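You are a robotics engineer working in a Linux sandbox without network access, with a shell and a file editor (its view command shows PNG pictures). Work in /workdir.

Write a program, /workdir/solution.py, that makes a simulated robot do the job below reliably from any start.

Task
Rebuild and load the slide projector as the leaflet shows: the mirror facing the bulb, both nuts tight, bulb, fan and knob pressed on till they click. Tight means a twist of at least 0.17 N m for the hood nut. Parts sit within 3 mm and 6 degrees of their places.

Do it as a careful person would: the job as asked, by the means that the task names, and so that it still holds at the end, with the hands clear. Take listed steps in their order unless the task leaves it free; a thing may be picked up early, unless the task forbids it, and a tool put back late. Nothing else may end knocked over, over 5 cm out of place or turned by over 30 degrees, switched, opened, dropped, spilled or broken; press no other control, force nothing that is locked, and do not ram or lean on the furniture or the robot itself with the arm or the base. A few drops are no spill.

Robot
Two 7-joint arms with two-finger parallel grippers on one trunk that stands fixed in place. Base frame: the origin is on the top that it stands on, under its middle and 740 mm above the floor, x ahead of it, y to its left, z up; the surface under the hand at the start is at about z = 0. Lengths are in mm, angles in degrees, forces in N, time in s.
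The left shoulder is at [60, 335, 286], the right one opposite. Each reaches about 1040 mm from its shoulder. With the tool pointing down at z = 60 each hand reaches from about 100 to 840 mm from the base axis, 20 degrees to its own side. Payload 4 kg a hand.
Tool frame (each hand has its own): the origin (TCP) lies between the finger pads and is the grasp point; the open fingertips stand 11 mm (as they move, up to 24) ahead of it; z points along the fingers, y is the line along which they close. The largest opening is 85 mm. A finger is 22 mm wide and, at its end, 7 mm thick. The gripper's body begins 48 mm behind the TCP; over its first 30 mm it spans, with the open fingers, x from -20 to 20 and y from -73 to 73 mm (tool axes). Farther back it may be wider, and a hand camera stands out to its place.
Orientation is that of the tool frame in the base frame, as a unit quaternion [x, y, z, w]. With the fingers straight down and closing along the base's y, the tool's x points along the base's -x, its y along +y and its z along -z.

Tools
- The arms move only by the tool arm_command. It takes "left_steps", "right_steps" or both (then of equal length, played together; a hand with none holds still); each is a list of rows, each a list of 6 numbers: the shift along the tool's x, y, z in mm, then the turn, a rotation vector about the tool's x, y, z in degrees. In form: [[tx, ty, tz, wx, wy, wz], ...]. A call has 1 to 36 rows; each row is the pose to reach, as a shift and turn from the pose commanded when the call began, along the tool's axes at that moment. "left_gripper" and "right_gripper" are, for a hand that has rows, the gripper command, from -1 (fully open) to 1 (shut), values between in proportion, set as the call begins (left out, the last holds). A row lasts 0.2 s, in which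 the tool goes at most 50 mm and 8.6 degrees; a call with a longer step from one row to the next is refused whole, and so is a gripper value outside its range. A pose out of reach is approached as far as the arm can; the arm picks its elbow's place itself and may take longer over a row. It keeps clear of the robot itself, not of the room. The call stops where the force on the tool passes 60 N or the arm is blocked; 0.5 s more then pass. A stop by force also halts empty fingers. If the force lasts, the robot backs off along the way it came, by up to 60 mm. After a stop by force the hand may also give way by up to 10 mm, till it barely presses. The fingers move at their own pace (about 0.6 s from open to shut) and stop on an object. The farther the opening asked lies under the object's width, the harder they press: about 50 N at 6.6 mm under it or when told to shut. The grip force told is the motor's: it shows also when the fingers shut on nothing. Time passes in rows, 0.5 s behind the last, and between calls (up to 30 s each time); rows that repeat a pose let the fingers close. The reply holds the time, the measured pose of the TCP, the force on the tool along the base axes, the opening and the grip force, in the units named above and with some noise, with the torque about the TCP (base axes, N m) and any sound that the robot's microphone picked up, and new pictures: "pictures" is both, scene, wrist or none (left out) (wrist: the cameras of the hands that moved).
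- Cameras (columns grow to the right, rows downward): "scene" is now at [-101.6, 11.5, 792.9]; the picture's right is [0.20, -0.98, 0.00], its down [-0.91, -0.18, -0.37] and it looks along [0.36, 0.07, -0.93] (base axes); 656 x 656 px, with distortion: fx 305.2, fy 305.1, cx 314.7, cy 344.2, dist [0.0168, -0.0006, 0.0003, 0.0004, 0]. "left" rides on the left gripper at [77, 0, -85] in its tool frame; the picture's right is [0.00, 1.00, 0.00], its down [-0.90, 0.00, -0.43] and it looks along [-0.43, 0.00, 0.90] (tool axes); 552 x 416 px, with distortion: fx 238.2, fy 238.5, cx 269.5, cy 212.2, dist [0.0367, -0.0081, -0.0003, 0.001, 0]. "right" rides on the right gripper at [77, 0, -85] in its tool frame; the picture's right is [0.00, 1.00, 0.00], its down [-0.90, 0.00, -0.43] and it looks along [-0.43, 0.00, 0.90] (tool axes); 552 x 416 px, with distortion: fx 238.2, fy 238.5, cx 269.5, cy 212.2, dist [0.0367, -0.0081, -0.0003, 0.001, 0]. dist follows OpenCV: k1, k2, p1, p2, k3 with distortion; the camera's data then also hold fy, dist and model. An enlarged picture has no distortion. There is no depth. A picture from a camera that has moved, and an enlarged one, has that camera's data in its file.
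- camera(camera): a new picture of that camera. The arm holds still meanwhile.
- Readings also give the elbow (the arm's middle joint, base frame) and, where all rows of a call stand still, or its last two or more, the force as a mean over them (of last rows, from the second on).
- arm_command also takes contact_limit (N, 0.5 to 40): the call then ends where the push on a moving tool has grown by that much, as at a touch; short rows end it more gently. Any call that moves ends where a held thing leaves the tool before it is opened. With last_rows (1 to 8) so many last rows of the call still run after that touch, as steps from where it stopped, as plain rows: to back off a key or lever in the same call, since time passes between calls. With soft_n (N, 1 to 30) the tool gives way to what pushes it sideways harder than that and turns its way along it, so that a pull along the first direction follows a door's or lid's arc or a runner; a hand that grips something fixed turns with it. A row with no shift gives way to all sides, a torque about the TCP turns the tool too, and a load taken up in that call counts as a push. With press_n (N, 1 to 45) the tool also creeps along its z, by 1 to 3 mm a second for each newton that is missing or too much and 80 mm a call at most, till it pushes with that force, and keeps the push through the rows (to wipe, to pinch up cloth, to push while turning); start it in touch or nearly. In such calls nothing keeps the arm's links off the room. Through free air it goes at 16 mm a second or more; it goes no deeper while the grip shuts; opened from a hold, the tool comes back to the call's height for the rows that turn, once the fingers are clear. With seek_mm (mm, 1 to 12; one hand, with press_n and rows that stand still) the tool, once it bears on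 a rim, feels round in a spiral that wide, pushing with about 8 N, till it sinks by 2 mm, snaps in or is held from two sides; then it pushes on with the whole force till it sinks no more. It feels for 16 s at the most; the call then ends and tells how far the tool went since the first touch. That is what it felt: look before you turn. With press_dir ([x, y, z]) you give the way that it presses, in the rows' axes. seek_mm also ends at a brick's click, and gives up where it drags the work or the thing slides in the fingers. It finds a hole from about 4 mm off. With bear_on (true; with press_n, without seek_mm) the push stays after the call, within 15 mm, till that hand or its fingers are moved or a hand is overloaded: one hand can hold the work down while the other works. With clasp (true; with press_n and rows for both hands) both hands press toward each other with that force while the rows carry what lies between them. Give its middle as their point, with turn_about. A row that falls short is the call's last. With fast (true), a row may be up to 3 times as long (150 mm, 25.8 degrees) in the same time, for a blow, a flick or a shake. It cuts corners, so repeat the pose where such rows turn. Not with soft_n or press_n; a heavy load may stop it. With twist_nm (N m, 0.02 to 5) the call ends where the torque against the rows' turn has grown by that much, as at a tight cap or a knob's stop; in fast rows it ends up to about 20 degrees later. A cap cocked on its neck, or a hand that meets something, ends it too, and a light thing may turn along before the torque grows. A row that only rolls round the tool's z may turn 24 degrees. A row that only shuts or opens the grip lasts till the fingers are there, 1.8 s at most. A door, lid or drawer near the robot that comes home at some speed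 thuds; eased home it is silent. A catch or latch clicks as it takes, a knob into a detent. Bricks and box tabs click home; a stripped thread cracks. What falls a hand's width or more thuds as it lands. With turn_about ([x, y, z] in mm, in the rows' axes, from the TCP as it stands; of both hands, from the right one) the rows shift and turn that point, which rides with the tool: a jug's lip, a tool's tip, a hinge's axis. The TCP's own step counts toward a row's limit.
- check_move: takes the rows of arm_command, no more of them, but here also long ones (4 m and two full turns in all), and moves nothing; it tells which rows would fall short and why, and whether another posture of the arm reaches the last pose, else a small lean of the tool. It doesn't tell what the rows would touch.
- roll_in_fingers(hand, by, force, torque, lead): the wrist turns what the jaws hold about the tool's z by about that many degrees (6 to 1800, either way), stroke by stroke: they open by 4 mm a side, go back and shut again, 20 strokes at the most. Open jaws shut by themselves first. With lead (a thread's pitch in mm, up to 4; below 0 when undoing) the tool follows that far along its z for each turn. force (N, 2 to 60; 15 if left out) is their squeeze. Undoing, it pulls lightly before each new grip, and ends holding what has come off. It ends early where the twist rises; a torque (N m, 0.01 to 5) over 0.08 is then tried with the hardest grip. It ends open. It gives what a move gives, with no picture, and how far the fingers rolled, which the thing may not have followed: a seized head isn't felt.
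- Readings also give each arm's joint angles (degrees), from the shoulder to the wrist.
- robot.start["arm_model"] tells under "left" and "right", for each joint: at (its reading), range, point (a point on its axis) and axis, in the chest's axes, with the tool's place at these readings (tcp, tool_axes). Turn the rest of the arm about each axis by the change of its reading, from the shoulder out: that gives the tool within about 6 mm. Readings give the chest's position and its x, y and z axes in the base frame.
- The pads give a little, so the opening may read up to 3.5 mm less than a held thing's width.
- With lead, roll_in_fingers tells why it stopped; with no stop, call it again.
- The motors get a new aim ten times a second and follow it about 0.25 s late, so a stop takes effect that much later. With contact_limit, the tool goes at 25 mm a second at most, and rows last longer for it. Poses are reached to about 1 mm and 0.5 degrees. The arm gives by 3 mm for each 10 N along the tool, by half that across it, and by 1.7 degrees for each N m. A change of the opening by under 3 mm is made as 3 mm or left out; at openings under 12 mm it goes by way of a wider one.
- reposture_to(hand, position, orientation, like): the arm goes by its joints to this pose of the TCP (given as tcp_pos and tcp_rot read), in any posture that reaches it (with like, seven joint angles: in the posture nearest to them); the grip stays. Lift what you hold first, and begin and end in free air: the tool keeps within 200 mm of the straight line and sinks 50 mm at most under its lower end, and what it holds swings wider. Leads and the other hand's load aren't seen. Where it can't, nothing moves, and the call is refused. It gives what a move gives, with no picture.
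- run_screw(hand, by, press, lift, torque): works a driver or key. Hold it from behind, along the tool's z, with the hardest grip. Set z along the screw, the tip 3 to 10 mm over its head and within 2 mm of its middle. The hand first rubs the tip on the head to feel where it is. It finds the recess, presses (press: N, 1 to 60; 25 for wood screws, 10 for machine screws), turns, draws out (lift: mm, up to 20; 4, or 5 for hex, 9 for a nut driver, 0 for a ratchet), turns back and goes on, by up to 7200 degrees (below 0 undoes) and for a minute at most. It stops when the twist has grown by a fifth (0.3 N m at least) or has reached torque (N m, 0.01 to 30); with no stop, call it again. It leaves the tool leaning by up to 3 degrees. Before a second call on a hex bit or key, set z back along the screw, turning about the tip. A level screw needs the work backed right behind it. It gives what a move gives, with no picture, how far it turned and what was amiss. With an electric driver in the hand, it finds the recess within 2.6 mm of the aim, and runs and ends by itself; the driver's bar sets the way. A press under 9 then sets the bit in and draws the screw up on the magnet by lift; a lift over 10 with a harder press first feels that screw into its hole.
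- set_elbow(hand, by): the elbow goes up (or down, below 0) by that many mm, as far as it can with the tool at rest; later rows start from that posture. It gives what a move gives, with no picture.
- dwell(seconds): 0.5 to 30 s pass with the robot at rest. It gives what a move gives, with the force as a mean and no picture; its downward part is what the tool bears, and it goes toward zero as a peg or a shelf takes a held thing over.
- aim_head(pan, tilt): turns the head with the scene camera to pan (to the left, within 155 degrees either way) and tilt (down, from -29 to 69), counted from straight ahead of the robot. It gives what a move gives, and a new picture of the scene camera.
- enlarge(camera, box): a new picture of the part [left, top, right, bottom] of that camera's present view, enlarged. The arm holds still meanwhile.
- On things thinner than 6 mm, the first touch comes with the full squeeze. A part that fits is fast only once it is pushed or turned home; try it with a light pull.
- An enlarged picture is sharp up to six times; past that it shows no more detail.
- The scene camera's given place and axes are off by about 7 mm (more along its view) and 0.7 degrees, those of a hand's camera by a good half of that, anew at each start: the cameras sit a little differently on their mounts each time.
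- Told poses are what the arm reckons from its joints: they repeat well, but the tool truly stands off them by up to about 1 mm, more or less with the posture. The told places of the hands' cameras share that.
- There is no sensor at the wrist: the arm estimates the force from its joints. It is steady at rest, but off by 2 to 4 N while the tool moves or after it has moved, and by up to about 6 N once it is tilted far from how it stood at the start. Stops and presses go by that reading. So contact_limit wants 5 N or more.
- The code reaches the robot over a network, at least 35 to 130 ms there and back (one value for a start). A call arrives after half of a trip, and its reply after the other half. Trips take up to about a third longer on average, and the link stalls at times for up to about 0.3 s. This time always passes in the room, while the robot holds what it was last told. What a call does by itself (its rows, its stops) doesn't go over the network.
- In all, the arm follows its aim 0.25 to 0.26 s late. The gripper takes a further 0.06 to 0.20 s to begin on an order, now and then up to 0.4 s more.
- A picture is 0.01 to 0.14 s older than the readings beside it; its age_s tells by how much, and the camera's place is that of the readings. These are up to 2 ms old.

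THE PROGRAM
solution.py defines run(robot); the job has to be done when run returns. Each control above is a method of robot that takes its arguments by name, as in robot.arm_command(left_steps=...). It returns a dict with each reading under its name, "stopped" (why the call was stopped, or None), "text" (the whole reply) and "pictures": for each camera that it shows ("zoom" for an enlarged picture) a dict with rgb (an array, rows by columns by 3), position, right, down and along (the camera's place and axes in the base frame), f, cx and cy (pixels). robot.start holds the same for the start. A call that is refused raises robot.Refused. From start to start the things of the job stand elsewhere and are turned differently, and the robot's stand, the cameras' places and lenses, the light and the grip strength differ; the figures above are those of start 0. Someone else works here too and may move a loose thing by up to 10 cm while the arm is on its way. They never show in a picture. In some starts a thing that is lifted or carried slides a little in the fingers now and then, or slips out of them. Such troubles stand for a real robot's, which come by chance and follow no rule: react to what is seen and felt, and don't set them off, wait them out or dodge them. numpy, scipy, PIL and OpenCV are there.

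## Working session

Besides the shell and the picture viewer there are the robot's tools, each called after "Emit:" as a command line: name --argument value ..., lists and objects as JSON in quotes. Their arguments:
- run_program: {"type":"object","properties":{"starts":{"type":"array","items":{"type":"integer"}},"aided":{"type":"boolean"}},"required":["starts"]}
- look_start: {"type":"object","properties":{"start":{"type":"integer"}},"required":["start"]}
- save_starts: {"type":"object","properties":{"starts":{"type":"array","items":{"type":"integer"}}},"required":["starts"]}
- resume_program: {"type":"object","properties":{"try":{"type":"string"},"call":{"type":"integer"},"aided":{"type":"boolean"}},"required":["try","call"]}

Start 0 reads:
t: 0.0
left_tcp_pos: [428.1, 167.1, 343.9]
left_tcp_rot: [-0.001, 1.0, 0.0, 0.0]
left_force: [0.0, 0.0, 0.0]
left_moment: [0.0, 0.0, 0.0]
left_opening: 85.3
left_finger_force: 0.1
left_joint angles: [-4.3, 16.1, -37.7, 84.4, 9.8, 82.9, 146.4]
left_elbow: [171.9, 345.1, 690.9]
right_tcp_pos: [413.6, -201.0, 334.6]
right_tcp_rot: [-0.001, 1.0, 0.0, 0.0]
right_force: [0.0, 0.0, 0.0]
right_moment: [0.0, 0.0, 0.0]
right_opening: 85.3
right_finger_force: 0.1
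right_joint angles: [-30.6, 22.1, -71.6, 89.9, 21.0, 83.3, 137.8]
right_elbow: [186.1, -415.9, 677.9]
chest position: [-0.1, -0.0, 285.8]
chest axes: [[1.0, 0.0004, 0.0], [-0.0004, 1.0, 0.0], [0.0, 0.0, 1.0]]
head pan, tilt: [11.3, 68.2]
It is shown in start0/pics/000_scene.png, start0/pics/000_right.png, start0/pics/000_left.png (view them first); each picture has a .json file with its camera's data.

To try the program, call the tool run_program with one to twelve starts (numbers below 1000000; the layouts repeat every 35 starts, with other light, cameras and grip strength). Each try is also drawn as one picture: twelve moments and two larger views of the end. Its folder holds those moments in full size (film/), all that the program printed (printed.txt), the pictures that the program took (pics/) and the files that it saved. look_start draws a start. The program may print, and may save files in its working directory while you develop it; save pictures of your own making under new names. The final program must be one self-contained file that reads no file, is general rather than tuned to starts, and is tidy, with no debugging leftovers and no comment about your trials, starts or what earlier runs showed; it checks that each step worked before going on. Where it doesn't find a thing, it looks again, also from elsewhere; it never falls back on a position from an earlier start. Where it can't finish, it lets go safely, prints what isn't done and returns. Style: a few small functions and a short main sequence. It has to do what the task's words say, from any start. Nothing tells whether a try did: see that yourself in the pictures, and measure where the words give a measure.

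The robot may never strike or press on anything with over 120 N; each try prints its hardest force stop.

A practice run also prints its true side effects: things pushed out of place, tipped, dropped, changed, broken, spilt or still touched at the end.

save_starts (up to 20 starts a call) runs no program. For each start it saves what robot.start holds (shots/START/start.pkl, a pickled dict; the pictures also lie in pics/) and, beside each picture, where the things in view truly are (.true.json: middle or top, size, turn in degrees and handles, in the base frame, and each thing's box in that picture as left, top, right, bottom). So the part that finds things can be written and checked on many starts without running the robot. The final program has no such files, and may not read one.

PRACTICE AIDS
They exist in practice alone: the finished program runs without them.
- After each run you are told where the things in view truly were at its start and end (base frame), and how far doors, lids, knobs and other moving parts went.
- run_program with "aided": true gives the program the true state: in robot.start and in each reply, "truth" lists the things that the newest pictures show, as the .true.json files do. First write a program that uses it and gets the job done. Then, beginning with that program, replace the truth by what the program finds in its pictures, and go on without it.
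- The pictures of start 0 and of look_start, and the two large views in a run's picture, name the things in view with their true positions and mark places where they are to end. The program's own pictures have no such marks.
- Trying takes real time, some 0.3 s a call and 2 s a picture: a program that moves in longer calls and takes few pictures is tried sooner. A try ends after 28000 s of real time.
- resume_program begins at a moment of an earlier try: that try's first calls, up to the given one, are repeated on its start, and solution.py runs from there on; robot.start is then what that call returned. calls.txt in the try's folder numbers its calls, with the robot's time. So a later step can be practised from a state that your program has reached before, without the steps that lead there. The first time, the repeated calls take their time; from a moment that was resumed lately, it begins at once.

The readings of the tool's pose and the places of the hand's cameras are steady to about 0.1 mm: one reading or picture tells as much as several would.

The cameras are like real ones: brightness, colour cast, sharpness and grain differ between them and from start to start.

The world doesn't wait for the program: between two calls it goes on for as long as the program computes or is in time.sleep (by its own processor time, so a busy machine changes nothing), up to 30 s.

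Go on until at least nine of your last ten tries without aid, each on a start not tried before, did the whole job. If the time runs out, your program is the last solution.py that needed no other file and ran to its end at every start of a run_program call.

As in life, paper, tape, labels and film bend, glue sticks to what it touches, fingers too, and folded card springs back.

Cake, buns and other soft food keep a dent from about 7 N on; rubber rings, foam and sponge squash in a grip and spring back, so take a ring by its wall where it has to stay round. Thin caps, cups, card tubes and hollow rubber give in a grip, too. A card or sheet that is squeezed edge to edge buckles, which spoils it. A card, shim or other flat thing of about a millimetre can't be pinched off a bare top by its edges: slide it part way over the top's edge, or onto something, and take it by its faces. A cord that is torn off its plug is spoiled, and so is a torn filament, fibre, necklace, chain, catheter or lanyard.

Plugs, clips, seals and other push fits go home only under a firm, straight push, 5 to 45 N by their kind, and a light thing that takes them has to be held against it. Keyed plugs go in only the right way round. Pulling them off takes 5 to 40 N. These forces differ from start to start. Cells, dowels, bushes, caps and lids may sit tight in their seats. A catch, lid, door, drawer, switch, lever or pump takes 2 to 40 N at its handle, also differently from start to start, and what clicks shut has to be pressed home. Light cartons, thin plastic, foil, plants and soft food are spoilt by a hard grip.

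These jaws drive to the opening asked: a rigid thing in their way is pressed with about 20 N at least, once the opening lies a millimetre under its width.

```bash
cd /workdir; ls -laR . | head -50; cat start0/pics/*.json; nproc; free -g; python3 -V; pip list 2>/dev/null
```

```text
.:
total 16
drwxr-xr-x  4 agent agent 4096 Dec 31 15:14 .
drwxr-xr-x 22 root  root  4096 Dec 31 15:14 ..
drwxr-xr-x  2 agent agent 4096 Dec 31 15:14 pics
drwxr-xr-x  3 agent agent 4096 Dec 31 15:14 start0

./pics:
total 8
drwxr-xr-x 2 agent agent 4096 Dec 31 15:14 .
drwxr-xr-x 4 agent agent 4096 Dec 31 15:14 ..

./start0:
total 12
drwxr-xr-x 3 agent agent 4096 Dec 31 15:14 .
drwxr-xr-x 4 agent agent 4096 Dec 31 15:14 ..
drwxr-xr-x 2 agent agent 4096 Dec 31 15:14 pics

./start0/pics:
total 1268
drwxr-xr-x 2 agent agent   4096 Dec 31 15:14 .
drwxr-xr-x 3 agent agent   4096 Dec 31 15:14 ..
-rw-r--r-- 1 agent agent    271 Jan  1  1970 000_left.json
-rw-r--r-- 1 agent agent 358140 Jan  1  1970 000_left.png
-rw-r--r-- 1 agent agent    272 Jan  1  1970 000_right.json
-rw-r--r-- 1 agent agent 298990 Jan  1  1970 000_right.png
-rw-r--r-- 1 agent agent    273 Jan  1  1970 000_scene.json
-rw-r--r-- 1 agent agent 617446 Jan  1  1970 000_scene.png
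{"position": [351.9, 166.9, 428.0], "right": [-0.0017, 1.0, -0.0005], "down": [0.9023, 0.0018, 0.4311], "along": [0.4311, 0.0003, -0.9023], "f": 238.2, "cx": 269.5, "cy": 212.2, "fy": 238.5, "dist": [0.0367, -0.0081, -0.0003, 0.001, 0], "model": "radial", "age_s": 0.049}{"position": [336.7, -202.0, 419.4], "right": [-0.0016, 1.0, -0.0004], "down": [0.9021, 0.0016, 0.4315], "along": [0.4315, 0.0004, -0.9021], "f": 238.2, "cx": 269.5, "cy": 212.2, "fy": 238.5, "dist": [0.0367, -0.0081, -0.0003, 0.001, 0], "model": "radial", "age_s": 0.041}{"position": [-101.6, 11.5, 792.9], "right": [0.1955, -0.9807, 0.0], "down": [-0.9107, -0.1816, -0.3709], "along": [0.3637, 0.0725, -0.9287], "f": 305.2, "cx": 314.7, "cy": 344.2, "fy": 305.1, "dist": [0.0168, -0.0006, 0.0003, 0.0004, 0], "model": "radial", "age_s": 0.047}2
               total        used        free      shared  buff/cache   available
Mem:               3           0           3           0           0           3
Swap:              0           0           0
Python 3.13.15
```

View /workdir/start0/pics/000_scene.png

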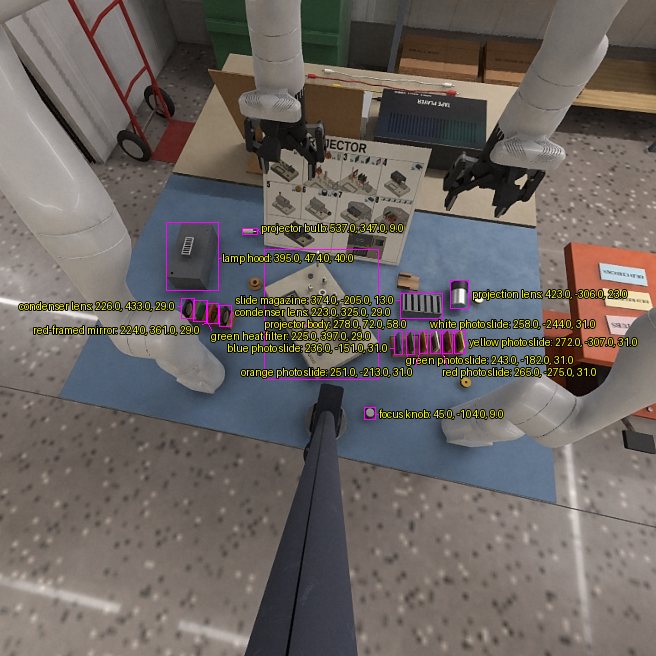

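View /workdir/start0/pics/000_right.png

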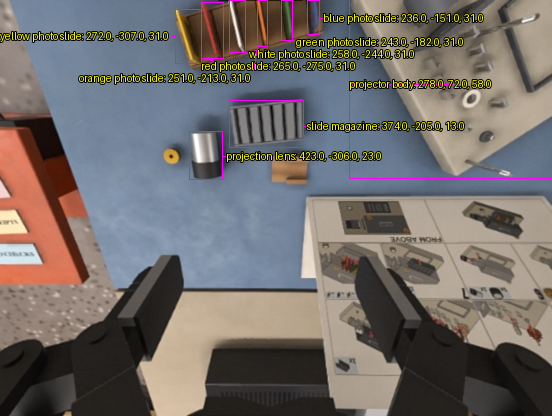

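View /workdir/start0/pics/000_left.png

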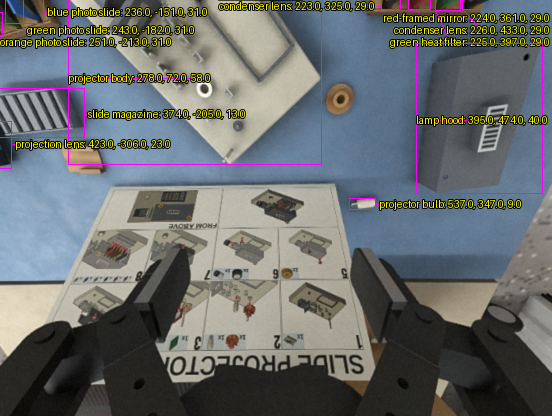

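Emit:
save_starts --starts '[0,1,2,3,4,5,6,7,8,9,10,11]'

```text
shots/0: start.pkl, pics/000_scene.true.json, pics/000_right.true.json, pics/000_left.true.json
shots/1: start.pkl, pics/000_scene.true.json, pics/000_right.true.json, pics/000_left.true.json
shots/2: start.pkl, pics/000_scene.true.json, pics/000_right.true.json, pics/000_left.true.json
shots/3: start.pkl, pics/000_scene.true.json, pics/000_right.true.json, pics/000_left.true.json
shots/4: start.pkl, pics/000_scene.true.json, pics/000_right.true.json, pics/000_left.true.json
shots/5: start.pkl, pics/000_scene.true.json, pics/000_right.true.json, pics/000_left.true.json
shots/6: start.pkl, pics/000_scene.true.json, pics/000_right.true.json, pics/000_left.true.json
shots/7: start.pkl, pics/000_scene.true.json, pics/000_right.true.json, pics/000_left.true.json
shots/8: start.pkl, pics/000_scene.true.json, pics/000_right.true.json, pics/000_left.true.json
shots/9: start.pkl, pics/000_scene.true.json, pics/000_right.true.json, pics/000_left.true.json
shots/10: start.pkl, pics/000_scene.true.json, pics/000_right.true.json, pics/000_left.true.json
shots/11: start.pkl, pics/000_scene.true.json, pics/000_right.true.json, pics/000_left.true.json
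```

Emit:
look_start --start 1

```text
t: 0.0
left_tcp_pos: [456.4, 61.6, 364.6]
left_tcp_rot: [-0.001, 1.0, 0.0, 0.001]
left_force: [0.0, 0.0, 0.0]
left_moment: [0.0, 0.0, 0.0]
left_opening: 85.2
left_finger_force: 0.0
left_joint angles: [23.9, 24.0, -16.9, 66.5, 6.8, 90.3, 140.5]
left_elbow: [217.1, 267.1, 671.2]
right_tcp_pos: [420.6, -343.9, 269.9]
right_tcp_rot: [-0.001, 1.0, 0.0, 0.001]
right_force: [0.0, 0.0, 0.0]
right_moment: [0.0, 0.0, 0.0]
right_opening: 85.2
right_finger_force: 0.0
right_joint angles: [-128.3, -44.6, -77.2, 101.6, -43.3, 90.5, -124.5]
right_elbow: [237.8, -87.8, 581.1]
chest position: [0.0, -0.1, 285.8]
chest axes: [[1.0, 0.0004, 0.0], [-0.0004, 1.0, 0.0], [0.0, 0.0, 1.0]]
head pan, tilt: [6.1, 62.0]
pictures: runs/002_start1/pics/000_scene.png, runs/002_start1/pics/000_right.png, runs/002_start1/pics/000_left.png
```

```bash
cd /workdir; cat shots/0/pics/000_scene.true.json; echo; python3 -c "
import pickle
s=pickle.load(open('shots/0/start.pkl','rb'))
for k,v in s.items():
    if k=='pictures':
        for c,p in v.items(): print(c,{a:(b if a!='rgb' else b.shape) for a,b in p.items()})
    else: print(k,v)
"; ls shots/0/pics; python3 -c "import scipy,cv2,numpy,PIL;print(scipy.__version__,cv2.__version__,numpy.__version__,PIL.__version__)"; python3 -c "import torch"; python3 -c "import sklearn";python3 -c "import matplotlib"; which gcc g++ cc; df -h .
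```

```text
{"time_s": 0.0, "things": [{"name": "projector body", "centre": [278.0, 72.0, 58.0], "size": [300.0, 190.0, 115.0], "yaw": -139.0, "tilt": 0, "foot_top_z": [0.0, 115.0], "box": [264, 249, 378, 379]}, {"name": "red-framed mirror", "centre": [224.0, 361.0, 29.0], "size": [6.0, 46.0, 46.0], "yaw": -91.0, "tilt": 0, "foot_top_z": [6.0, 52.0], "box": [206, 303, 218, 323]}, {"name": "condenser lens", "centre": [226.0, 433.0, 29.0], "size": [10.0, 46.0, 46.0], "yaw": -91.0, "tilt": 0, "foot_top_z": [6.0, 52.0], "box": [181, 298, 194, 318]}, {"name": "green heat filter", "centre": [225.0, 397.0, 29.0], "size": [6.0, 46.0, 46.0], "yaw": -91.0, "tilt": 0, "foot_top_z": [6.0, 52.0], "box": [193, 300, 207, 321]}, {"name": "condenser lens", "centre": [223.0, 325.0, 29.0], "size": [10.0, 46.0, 46.0], "yaw": -91.0, "tilt": 0, "foot_top_z": [6.0, 52.0], "box": [219, 305, 231, 326]}, {"name": "lamp hood", "centre": [395.0, 474.0, 40.0], "size": [189.0, 94.0, 80.0], "yaw": 7.0, "tilt": 0, "foot_top_z": [0.0, 80.0], "box": [166, 222, 218, 290]}, {"name": "projection lens", "centre": [423.0, -306.0, 23.0], "size": [70.0, 47.0, 47.0], "yaw": 2.0, "tilt": 5, "foot_top_z": [-4.0, 49.0], "box": [450, 280, 468, 308]}, {"name": "slide magazine", "centre": [374.0, -205.0, 13.0], "size": [110.0, 57.0, 26.0], "yaw": -84.0, "tilt": 0, "foot_top_z": [0.0, 26.0], "box": [400, 293, 442, 318]}, {"name": "white photo slide", "centre": [258.0, -244.0, 31.0], "size": [3.0, 50.0, 50.0], "yaw": -77.0, "tilt": 0, "foot_top_z": [6.0, 56.0], "box": [430, 330, 440, 353]}, {"name": "blue photo slide", "centre": [236.0, -151.0, 31.0], "size": [3.0, 50.0, 50.0], "yaw": -77.0, "tilt": 0, "foot_top_z": [6.0, 56.0], "box": [394, 331, 402, 354]}, {"name": "yellow photo slide", "centre": [272.0, -307.0, 31.0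], "size": [3.0, 50.0, 50.0], "yaw": -77.0, "tilt": 0, "foot_top_z": [6.0, 56.0], "box": [454, 330, 465, 353]}, {"name": "green photo slide", "centre": [243.0, -182.0, 31.0], "size": [3.0, 50.0, 50.0], "yaw": -77.0, "tilt": 0, "foot_top_z": [6.0, 56.0], "box": [406, 331, 414, 354]}, {"name": "red photo slide", "centre": [265.0, -275.0, 31.0], "size": [3.0, 50.0, 50.0], "yaw": -77.0, "tilt": 0, "foot_top_z": [6.0, 56.0], "box": [442, 330, 452, 353]}, {"name": "orange photo slide", "centre": [251.0, -213.0, 31.0], "size": [3.0, 50.0, 50.0], "yaw": -77.0, "tilt": 0, "foot_top_z": [6.0, 56.0], "box": [419, 331, 427, 353]}, {"name": "projector bulb", "centre": [537.0, 347.0, 9.0], "size": [18.0, 18.0, 46.0], "yaw": 8.0, "tilt": 90, "foot_top_z": [-2.0, 19.0], "box": [242, 228, 257, 234]}, {"name": "focus knob", "centre": [45.0, -104.0, 9.0], "size": [28.0, 28.0, 18.0], "yaw": 165.0, "tilt": 0, "foot_top_z": [0.0, 18.0], "box": [364, 407, 375, 419]}]}
stopped None
text t: 0.0
left_tcp_pos: [428.1, 167.1, 343.9]
left_tcp_rot: [-0.001, 1.0, 0.0, 0.0]
left_force: [0.0, 0.0, 0.0]
left_moment: [0.0, 0.0, 0.0]
left_opening: 85.3
left_finger_force: 0.1
left_joint angles: [-4.3, 16.1, -37.7, 84.4, 9.8, 82.9, 146.4]
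left_elbow: [171.9, 345.1, 690.9]
right_tcp_pos: [413.6, -201.0, 334.6]
right_tcp_rot: [-0.001, 1.0, 0.0, 0.0]
right_force: [0.0, 0.0, 0.0]
right_moment: [0.0, 0.0, 0.0]
right_opening: 85.3
right_finger_force: 0.1
right_joint angles: [-30.6, 22.1, -71.6, 89.9, 21.0, 83.3, 137.8]
right_elbow: [186.1, -415.9, 677.9]
chest position: [-0.1, -0.0, 285.8]
chest axes: [[1.0, 0.0004, 0.0], [-0.0004, 1.0, 0.0], [0.0, 0.0, 1.0]]
head pan, tilt: [11.3, 68.2]
t 0.0
left_tcp_pos [428.1, 167.1, 343.9]
left_tcp_rot [-0.001, 1.0, 0.0, 0.0]
left_force [0.0, 0.0, 0.0]
left_moment [0.0, 0.0, 0.0]
left_opening 85.3
left_finger_force 0.1
left_joint angles [-4.3, 16.1, -37.7, 84.4, 9.8, 82.9, 146.4]
left_elbow [171.9, 345.1, 690.9]
right_tcp_pos [413.6, -201.0, 334.6]
right_tcp_rot [-0.001, 1.0, 0.0, 0.0]
right_force [0.0, 0.0, 0.0]
right_moment [0.0, 0.0, 0.0]
right_opening 85.3
right_finger_force 0.1
right_joint angles [-30.6, 22.1, -71.6, 89.9, 21.0, 83.3, 137.8]
right_elbow [186.1, -415.9, 677.9]
chest position [-0.1, -0.0, 285.8]
chest axes [[1.0, 0.0004, 0.0], [-0.0004, 1.0, 0.0], [0.0, 0.0, 1.0]]
head pan, tilt [11.3, 68.2]
scene {'position': array([-101.6,   11.5,  792.9]), 'right': array([ 0.1955, -0.9807,  0.    ]), 'down': array([-0.9107, -0.1816, -0.3709]), 'along': array([ 0.3637,  0.0725, -0.9287]), 'f': 305.2, 'cx': 314.7, 'cy': 344.2, 'fy': 305.1, 'dist': array([ 0.0168, -0.0006,  0.0003,  0.0004,  0.    ]), 'model': 'radial', 'age_s': 0.047, 'rgb': (656, 656, 3)}
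right {'position': array([ 336.7, -202. ,  419.4]), 'right': array([-1.6e-03,  1.0e+00, -4.0e-04]), 'down': array([0.9021, 0.0016, 0.4315]), 'along': array([ 4.315e-01,  4.000e-04, -9.021e-01]), 'f': 238.2, 'cx': 269.5, 'cy': 212.2, 'fy': 238.5, 'dist': array([ 0.0367, -0.0081, -0.0003,  0.001 ,  0.    ]), 'model': 'radial', 'age_s': 0.041, 'rgb': (416, 552, 3)}
left {'position': array([351.9, 166.9, 428. ]), 'right': array([-1.7e-03,  1.0e+00, -5.0e-04]), 'down': array([0.9023, 0.0018, 0.4311]), 'along': array([ 4.311e-01,  3.000e-04, -9.023e-01]), 'f': 238.2, 'cx': 269.5, 'cy': 212.2, 'fy': 238.5, 'dist': array([ 0.0367, -0.0081, -0.0003,  0.001 ,  0.    ]), 'model': 'radial', 'age_s': 0.049, 'rgb': (416, 552, 3)}
arm_model {'left': {'at': [-4.3, 16.08, -37.74, 84.37, 9.84, 82.91, 146.41], 'range': [[-175.0, 175.0], [-126.0, 126.0], [-175.0, 175.0], [2.0, 145.0], [-175.0, 175.0], [-117.0, 117.0], [-175.0, 175.0]], 'point': [[60.0, 330.0, -128.3], [59.6, 335.4, 0.0], [117.2, 346.1, 202.2], [171.9, 345.1, 405.4], [340.9, 225.5, 380.7], [428.4, 167.2, 367.6], [428.3, 167.1, 200.2]], 'axis': [[0.0, 0.0, -1.0], [-0.075, 0.9972, 0.0], [0.2761, 0.0208, 0.9609], [0.5271, 0.8327, -0.1695], [0.8269, -0.5486, -0.1236], [0.5528, 0.8333, 0.0001], [-0.0001, 0.0001, -1.0]], 'slides': [False, False, False, False, False, False, False], 'tcp': [428.3, 167.1, 58.1], 'tool_axes': [[-1.0, -0.0005, 0.0001], [-0.0005, 1.0, 0.0001], [-0.0001, 0.0001, -1.0]]}, 'right': {'at': [-30.61, 22.05, -71.65, 89.85, 21.03, 83.32, 137.78], 'range': [[-175.0, 175.0], [-126.0, 126.0], [-175.0, 175.0], [2.0, 145.0], [-175.0, 175.0], [-117.0, 117.0], [-175.0, 175.0]], 'point': [[60.0, -330.0, -128.3], [57.3, -334.6, 0.0], [122.0, -380.3, 195.0], [186.2, -416.0, 392.3], [335.6, -272.2, 370.4], [413.4, -201.3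, 358.2], [413.3, -201.1, 190.7]], 'axis': [[0.0, 0.0, 1.0], [0.5091, 0.8607, 0.0], [-0.3231, 0.1911, -0.9269], [-0.5969, 0.7189, 0.3563], [-0.7352, -0.6678, 0.1158], [-0.6724, 0.7402, -0.0001], [-0.0004, -0.0003, 1.0]], 'slides': [False, False, False, False, False, False, False], 'tcp': [413.4, -201.1, 48.7], 'tool_axes': [[-1.0, -0.0005, -0.0004], [-0.0005, 1.0, 0.0003], [0.0004, 0.0003, -1.0]]}}
000_left.json
000_left.png
000_left.true.json
000_right.json
000_right.png
000_right.true.json
000_scene.json
000_scene.png
000_scene.true.json
1.16.1 4.12.0 2.3.5 12.3.0
Filesystem      Size  Used Avail Use% Mounted on
/dev/vda        252G  1.4G   80G   2% /Traceback (most recent call last):
  File "<string>", line 1, in <module>
    import torch
ModuleNotFoundError: No module named 'torch'
Traceback (most recent call last):
  File "<string>", line 1, in <module>
    import sklearn
ModuleNotFoundError: No module named 'sklearn'
Traceback (most recent call last):
  File "<string>", line 1, in <module>
    import matplotlib
ModuleNotFoundError: No module named 'matplotlib'
which: no gcc in (/usr/local/sbin:/usr/local/bin:/usr/sbin:/usr/bin:/sbin:/bin)
which: no g++ in (/usr/local/sbin:/usr/local/bin:/usr/sbin:/usr/bin:/sbin:/bin)
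which: no cc in (/usr/local/sbin:/usr/local/bin:/usr/sbin:/usr/bin:/sbin:/bin)
```

View /workdir/runs/002_start1/pics/000_scene.png

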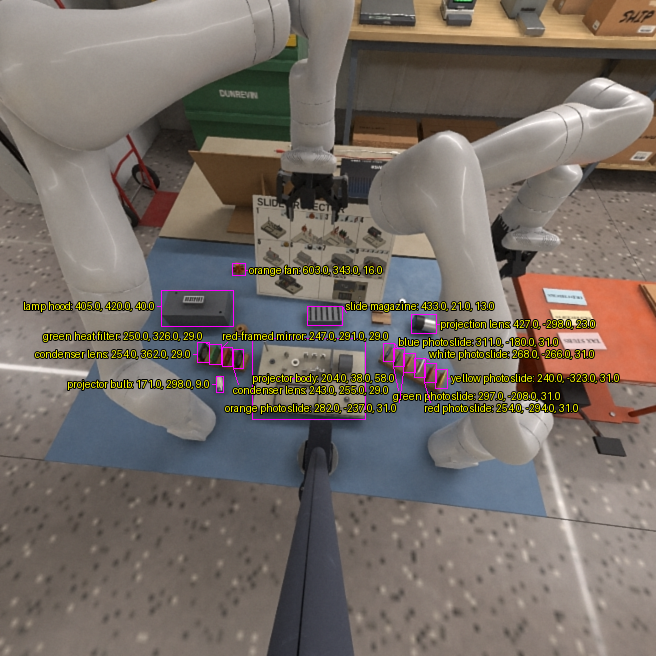

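```bash
cd /workdir; cat > solution.py <<'EOF'
import numpy as np, json, pickle
from PIL import Image
def run(robot):
    print(json.dumps(robot.start.get('truth'), default=str))
    print([m for m in dir(robot) if not m.startswith('_')])
    r = robot.arm_command(left_steps=[[0, 40*i, 0, 0,0,0] for i in range(1,8)], right_steps=[[0, -20*i, 0, 0,0,0] for i in range(1,8)], pictures='scene')
    print(r['text'])
    for box in ([255,125,445,275],[265,150,355,240],[345,150,435,240],[265,185,355,275],[335,185,425,275],[255,245,395,385],[150,210,280,340],[380,260,490,370]):
        r = robot.enlarge(camera='scene', box=box)
        print(r['text'], r.keys(), {k:(v if k!='rgb' else v.shape) for k,v in r['pictures']['zoom'].items()})
EOF
```

```text
(no output)
```

Emit:
run_program --starts '[0]' --aided true

```text
start 0: the program ran to its end; ended at 3 s after 9 calls; force stops 0; side effects: none; picture: runs/003_start0/film.png
truly, at the start (base frame, mm): projector body middle [278.0, 72.0, 58.0], turned -139.0 degrees; red-framed mirror middle [224.0, 361.0, 29.0], turned -91.0 degrees; condenser lens middle [226.0, 433.0, 29.0], turned -91.0 degrees; green heat filter middle [225.0, 397.0, 29.0], turned -91.0 degrees; condenser lens middle [223.0, 325.0, 29.0], turned -91.0 degrees; lamp hood middle [395.0, 474.0, 40.0], turned 7.0 degrees; projection lens middle [423.0, -306.0, 23.0], turned 2.0 degrees; slide magazine middle [374.0, -205.0, 13.0], turned -84.0 degrees; white photo slide middle [258.0, -244.0, 31.0], turned -77.0 degrees; blue photo slide middle [236.0, -151.0, 31.0], turned -77.0 degrees; yellow photo slide middle [272.0, -307.0, 31.0], turned -77.0 degrees; green photo slide middle [243.0, -182.0, 31.0], turned -77.0 degrees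; red photo slide middle [265.0, -275.0, 31.0], turned -77.0 degrees; orange photo slide middle [251.0, -213.0, 31.0], turned -77.0 degrees; projector bulb middle [537.0, 347.0, 9.0], turned 8.0 degrees; focus knob middle [45.0, -104.0, 9.0], turned 165.0 degrees
truly, at the end (base frame, mm): projector body middle [278.0, 72.0, 58.0], turned -139.0 degrees; red-framed mirror middle [224.0, 361.0, 29.0], turned -91.0 degrees; condenser lens middle [226.0, 433.0, 29.0], turned -91.0 degrees; green heat filter middle [225.0, 397.0, 29.0], turned -91.0 degrees; condenser lens middle [223.0, 325.0, 29.0], turned -91.0 degrees; lamp hood middle [395.0, 474.0, 40.0], turned 7.0 degrees; projection lens middle [423.0, -306.0, 23.0], turned 2.0 degrees; slide magazine middle [374.0, -205.0, 13.0], turned -84.0 degrees; white photo slide middle [258.0, -244.0, 31.0], turned -77.0 degrees; blue photo slide middle [236.0, -151.0, 31.0], turned -77.0 degrees; yellow photo slide middle [272.0, -307.0, 31.0], turned -77.0 degrees; green photo slide middle [243.0, -182.0, 31.0], turned -77.0 degrees; red photo slide middle [265.0, -275.0, 31.0], turned -77.0 degrees; orange photo slide middle [251.0, -213.0, 31.0], turned -77.0 degrees; projector bulb middle [537.0, 347.0, 9.0], turned 8.0 degrees; focus knob middle [45.0, -104.0, 9.0], turned 165.0 degrees
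28.4, 'cx': 362.1, 'cy': 1412.8, 'age_s': 0.037, 'rgb': (656, 656, 3)}
7.31 times; it has an f, cx and cy of its own dict_keys(['stopped', 'text', '7.31 times; it has an f, cx and cy of its own', 'truth', 'pictures']) {'position': array([-101.6,   11.6,  792.9]), 'right': array([ 0.1952, -0.9808,  0.    ]), 'down': array([-0.9108, -0.1813, -0.3709]), 'along': array([ 0.3638,  0.0724, -0.9287]), 'f': 2232.5, 'cx': -219.8, 'cy': 1413.5, 'age_s': 0.04, 'rgb': (656, 656, 3)}
7.29 times; it has an f, cx and cy of its own dict_keys(['stopped', 'text', '7.29 times; it has an f, cx and cy of its own', 'truth', 'pictures']) {'position': array([-101.6,   11.6,  792.9]), 'right': array([ 0.1952, -0.9808,  0.    ]), 'down': array([-0.9108, -0.1813, -0.3709]), 'along': array([ 0.3638,  0.0724, -0.9287]), 'f': 2226.3, 'cx': 362.4, 'cy': 1158.8, 'age_s': 0.044, 'rgb': (656, 656, 3)}
7.31 times; it has an f, cx and cy of its own dict_keys(['stopped', 'text', '7.31 times; it has an f, cx and cy of its own', 'truth', 'pictures']) {'position': array([-101.6,   11.6,  792.9]), 'right': array([ 0.1952, -0.9808,  0.    ]), 'down': array([-0.9108, -0.1813, -0.3709]), 'along': array([ 0.3638,  0.0724, -0.9287]), 'f': 2230.5, 'cx': -147.5, 'cy': 1159.7, 'age_s': 0.023, 'rgb': (656, 656, 3)}
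4.69 times; it has an f, cx and cy of its own dict_keys(['stopped', 'text', '4.69 times; it has an f, cx and cy of its own', 'truth', 'pictures']) {'position': array([-101.6,   11.6,  792.9]), 'right': array([ 0.1952, -0.9808,  0.    ]), 'down': array([-0.9108, -0.1813, -0.3709]), 'along': array([ 0.3638,  0.0724, -0.9287]), 'f': 1431.4, 'cx': 279.8, 'cy': 464.5, 'age_s': 0.026, 'rgb': (656, 656, 3)}
5.06 times; it has an f, cx and cy of its own dict_keys(['stopped', 'text', '5.06 times; it has an f, cx and cy of its own', 'truth', 'pictures']) {'position': array([-101.6,   11.6,  792.9]), 'right': array([ 0.1952, -0.9808,  0.    ]), 'down': array([-0.9108, -0.1813, -0.3709]), 'along': array([ 0.3638,  0.0724, -0.9287]), 'f': 1544.0, 'cx': 830.3, 'cy': 677.3, 'age_s': 0.029, 'rgb': (656, 656, 3)}
5.97 times; it has an f, cx and cy of its own dict_keys(['stopped', 'text', '5.97 times; it has an f, cx and cy of its own', 'truth', 'pictures']) {'position': array([-101.6,   11.6,  792.9]), 'right': array([ 0.1952, -0.9808,  0.    ]), 'down': array([-0.9108, -0.1812, -0.3709]), 'along': array([ 0.3638,  0.0724, -0.9287]), 'f': 1822.7, 'cx': -386.8, 'cy': 501.8, 'age_s': 0.022, 'rgb': (656, 656, 3)}
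```

```bash
cd /workdir; ls -R runs/003_start0; head -c 6000 runs/003_start0/printed.txt; cat runs/003_start0/calls.txt
```

```text
runs/003_start0:
calls.txt
film
film.png
pics
printed.txt
solution.py

runs/003_start0/film:
00_0s.png
01_0s.png
02_0s.png
03_2s.png
04_2s.png
05_2s.png
06_2s.png
07_2s.png
08_2s.png
09_3s.png
10_3s.png
11_3s.png

runs/003_start0/pics:
000_left.json
000_left.png
000_right.json
000_right.png
000_scene.json
000_scene.png
001_scene.json
001_scene.png
002_zoom.json
002_zoom.png
003_zoom.json
003_zoom.png
004_zoom.json
004_zoom.png
005_zoom.json
005_zoom.png
006_zoom.json
006_zoom.png
007_zoom.json
007_zoom.png
008_zoom.json
008_zoom.png
009_zoom.json
009_zoom.png
[{"name": "projector body", "centre": [278.0, 72.0, 58.0], "size": [300.0, 190.0, 115.0], "yaw": -139.0, "tilt": 0, "foot_top_z": [0.0, 115.0]}, {"name": "red-framed mirror", "centre": [224.0, 361.0, 29.0], "size": [6.0, 46.0, 46.0], "yaw": -91.0, "tilt": 0, "foot_top_z": [6.0, 52.0]}, {"name": "condenser lens", "centre": [226.0, 433.0, 29.0], "size": [10.0, 46.0, 46.0], "yaw": -91.0, "tilt": 0, "foot_top_z": [6.0, 52.0]}, {"name": "green heat filter", "centre": [225.0, 397.0, 29.0], "size": [6.0, 46.0, 46.0], "yaw": -91.0, "tilt": 0, "foot_top_z": [6.0, 52.0]}, {"name": "condenser lens", "centre": [223.0, 325.0, 29.0], "size": [10.0, 46.0, 46.0], "yaw": -91.0, "tilt": 0, "foot_top_z": [6.0, 52.0]}, {"name": "lamp hood", "centre": [395.0, 474.0, 40.0], "size": [189.0, 94.0, 80.0], "yaw": 7.0, "tilt": 0, "foot_top_z": [0.0, 80.0]}, {"name": "projection lens", "centre": [423.0, -306.0, 23.0], "size": [70.0, 47.0, 47.0], "yaw": 2.0, "tilt": 5, "foot_top_z": [-4.0, 49.0]}, {"name": "slide magazine", "centre": [374.0, -205.0, 13.0], "size": [110.0, 57.0, 26.0], "yaw": -84.0, "tilt": 0, "foot_top_z":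 [0.0, 26.0]}, {"name": "white photo slide", "centre": [258.0, -244.0, 31.0], "size": [3.0, 50.0, 50.0], "yaw": -77.0, "tilt": 0, "foot_top_z": [6.0, 56.0]}, {"name": "blue photo slide", "centre": [236.0, -151.0, 31.0], "size": [3.0, 50.0, 50.0], "yaw": -77.0, "tilt": 0, "foot_top_z": [6.0, 56.0]}, {"name": "yellow photo slide", "centre": [272.0, -307.0, 31.0], "size": [3.0, 50.0, 50.0], "yaw": -77.0, "tilt": 0, "foot_top_z": [6.0, 56.0]}, {"name": "green photo slide", "centre": [243.0, -182.0, 31.0], "size": [3.0, 50.0, 50.0], "yaw": -77.0, "tilt": 0, "foot_top_z": [6.0, 56.0]}, {"name": "red photo slide", "centre": [265.0, -275.0, 31.0], "size": [3.0, 50.0, 50.0], "yaw": -77.0, "tilt": 0, "foot_top_z": [6.0, 56.0]}, {"name": "orange photo slide", "centre": [251.0, -213.0, 31.0], "size": [3.0, 50.0, 50.0], "yaw": -77.0, "tilt": 0, "foot_top_z": [6.0, 56.0]}, {"name": "projector bulb", "centre": [537.0, 347.0, 9.0], "size": [18.0, 18.0, 46.0], "yaw": 8.0, "tilt": 90, "foot_top_z": [-2.0, 19.0]}, {"name": "focus knob", "centre": [45.0, -104.0, 9.0], "size": [28.0, 28.0, 18.0], "yaw": 165.0, "tilt": 0, "foot_top_z": [0.0, 18.0]}]
['Refused', 'start']
t: 2.2
left_tcp_pos: [428.4, 447.3, 344.3]
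left_tcp_rot: [0.0, 1.0, -0.002, 0.001]
left_force: [-2.6, -0.2, 0.0]
left_moment: [-0.04, -0.5, 0.11]
left_opening: 85.3
left_finger_force: 0.2
left_joint angles: [-66.1, 23.1, -70.5, 86.6, 21.5, 85.6, 175.5]
left_elbow: [116.1, 480.1, 674.9]
right_tcp_pos: [413.7, -340.8, 334.6]
right_tcp_rot: [-0.001, 1.0, 0.001, 0.0]
right_force: [1.4, 2.9, 3.0]
right_moment: [-0.51, 0.29, -0.02]
right_opening: 85.3
right_finger_force: 0.1
right_joint angles: [-59.3, 20.6, -78.0, 93.4, 20.2, 82.6, 159.4]
right_elbow: [124.0, -457.9, 681.9]
left joints allow a turn about the tool's z of: [40.0, -360.0]
right joints allow a turn about the tool's z of: [350.0, -60.0]
chest position: [-0.1, -0.0, 285.8]
chest axes: [[1.0, 0.0001, 0.0], [-0.0001, 1.0, 0.0], [0.0, 0.0, 1.0]]
head pan, tilt: [11.3, 68.2]
3.46 times; it has an f, cx and cy of its own dict_keys(['stopped', 'text', '3.46 times; it has an f, cx and cy of its own', 'truth', 'pictures']) {'position': array([-101.6,   11.6,  792.9]), 'right': array([ 0.1952, -0.9808,  0.    ]), 'down': array([-0.9108, -0.1813, -0.3709]), 'along': array([ 0.3638,  0.0724, -0.9287]), 'f': 1057.1, 'cx': 206.5, 'cy': 824.0, 'age_s': 0.034, 'rgb': (656, 656, 3)}
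7.30 times; it has an f, cx and cy of its own dict_keys(['stopped', 'text', '7.30 times; it has an f, cx and cy of its own', 'truth', 'pictures']) {'position': array([-101.6,   11.6,  792.9]), 'right': array([ 0.1952, -0.9808,  0.    ]), 'down': array([-0.9108, -0.1813, -0.3709]), 'along': array([ 0.3638,  0.0724, -0.9287]), 'f': 2228.4, 'cx': 362.1, 'cy': 1412.8, 'age_s': 0.037, 'rgb': (656, 656, 3)}
7.31 times; it has an f, cx and cy of its own dict_keys(['stopped', 'text', '7.31 times; it has an f, cx and cy of its own', 'truth', 'pictures']) {'position': array([-101.6,   11.6,  792.9]), 'right': array([ 0.1952, -0.9808,  0.    ]), 'down': array([-0.9108, -0.1813, -0.3709]), 'along': array([ 0.3638,  0.0724, -0.9287]), 'f': 2232.5, 'cx': -219.8, 'cy': 1413.5, 'age_s': 0.04, 'rgb': (656, 656, 3)}
7.29 times; it has an f, cx and cy of its own dict_keys(['stopped', 'text', '7.29 times; it has an f, cx and cy of its own', 'truth', 'pictures']) {'position': array([-101.6,   11.6,  792.9]), 'right': array([ 0.1952, -0.9808,  0.    ]), 'down': array([-0.9108, -0.1813, -0.3709]), 'along': array([ 0.3638,  0.0724, -0.9287]), 'f': 2226.3, 'cx': 362.4, 'cy': 1158.8, 'age_s': 0.044, 'rgb': (656, 656, 3)}
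7.31 times; it has an f, cx and cy of its own dict_keys(['stopped', 'text', '7.31 times; it has an f, cx and cy of its own', 'truth', 'pictures']) {'position': array([-101.6,   11.6,  792.9]), 'right': array([ 0.1952, -0.9808,  0.    ]), 'down': array([-0.9108, -0.1813, -0.3709]), 'along': array([ 0.3638,  0.0724, -0.9287]), 'f': 2230.5, 'cx': -147.5, 'cy': 1159.7, 'age_s': 0.023, 'rgb': (656, 656, 3)}
4.69 times; it has an f, cx and cy of its own dict_keys(['stopped', 'text', '4.69 times; it has an f, cx and cy of its own', 'truth', 'pictures']) {'position': array([-101.6,   11.6,  792.9]), 'right': array([ 0.1952, -0.9808,  0.    ]), 'down': array([-0.9108, -0.1813, -0.3709]), 'along': array([ 0.3638,  0.0724, -0.9287]), 'f': 1431.4, 'cx': 279.8, 'cy': 464.5, 'age_s': 0.026, 'rgb': (656, 656, 3)}
5.06 times; it has an f, cx and cy of its own dict_keys(['stopped', 'text', '5.06 times; it has an f, cx and cy of its own', 'truth', 'pictures']) {'position': array([-101.6,   11.6,  792.9]), 'right': array([ 0.1952, -0.9808,  0.    ]), 'down': array([-0.9108, -0.1813, -0.3709]), 'along': array([ 0.3638,  0.0724, -0.9287]), 'f': 1544.0, 'cx': 830.3, 'cy': 677.3, 'age_s': 0.029, 'rgb': (656, 656, 3)}
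5.97 times; it has an f, cx and cy of its own dict1 2.2 s arm_command
2 2.3 s enlarge
3 2.4 s enlarge
4 2.5 s enlarge
5 2.5 s enlarge
6 2.6 s enlarge
7 2.7 s enlarge
8 2.8 s enlarge
9 2.8 s enlarge
```

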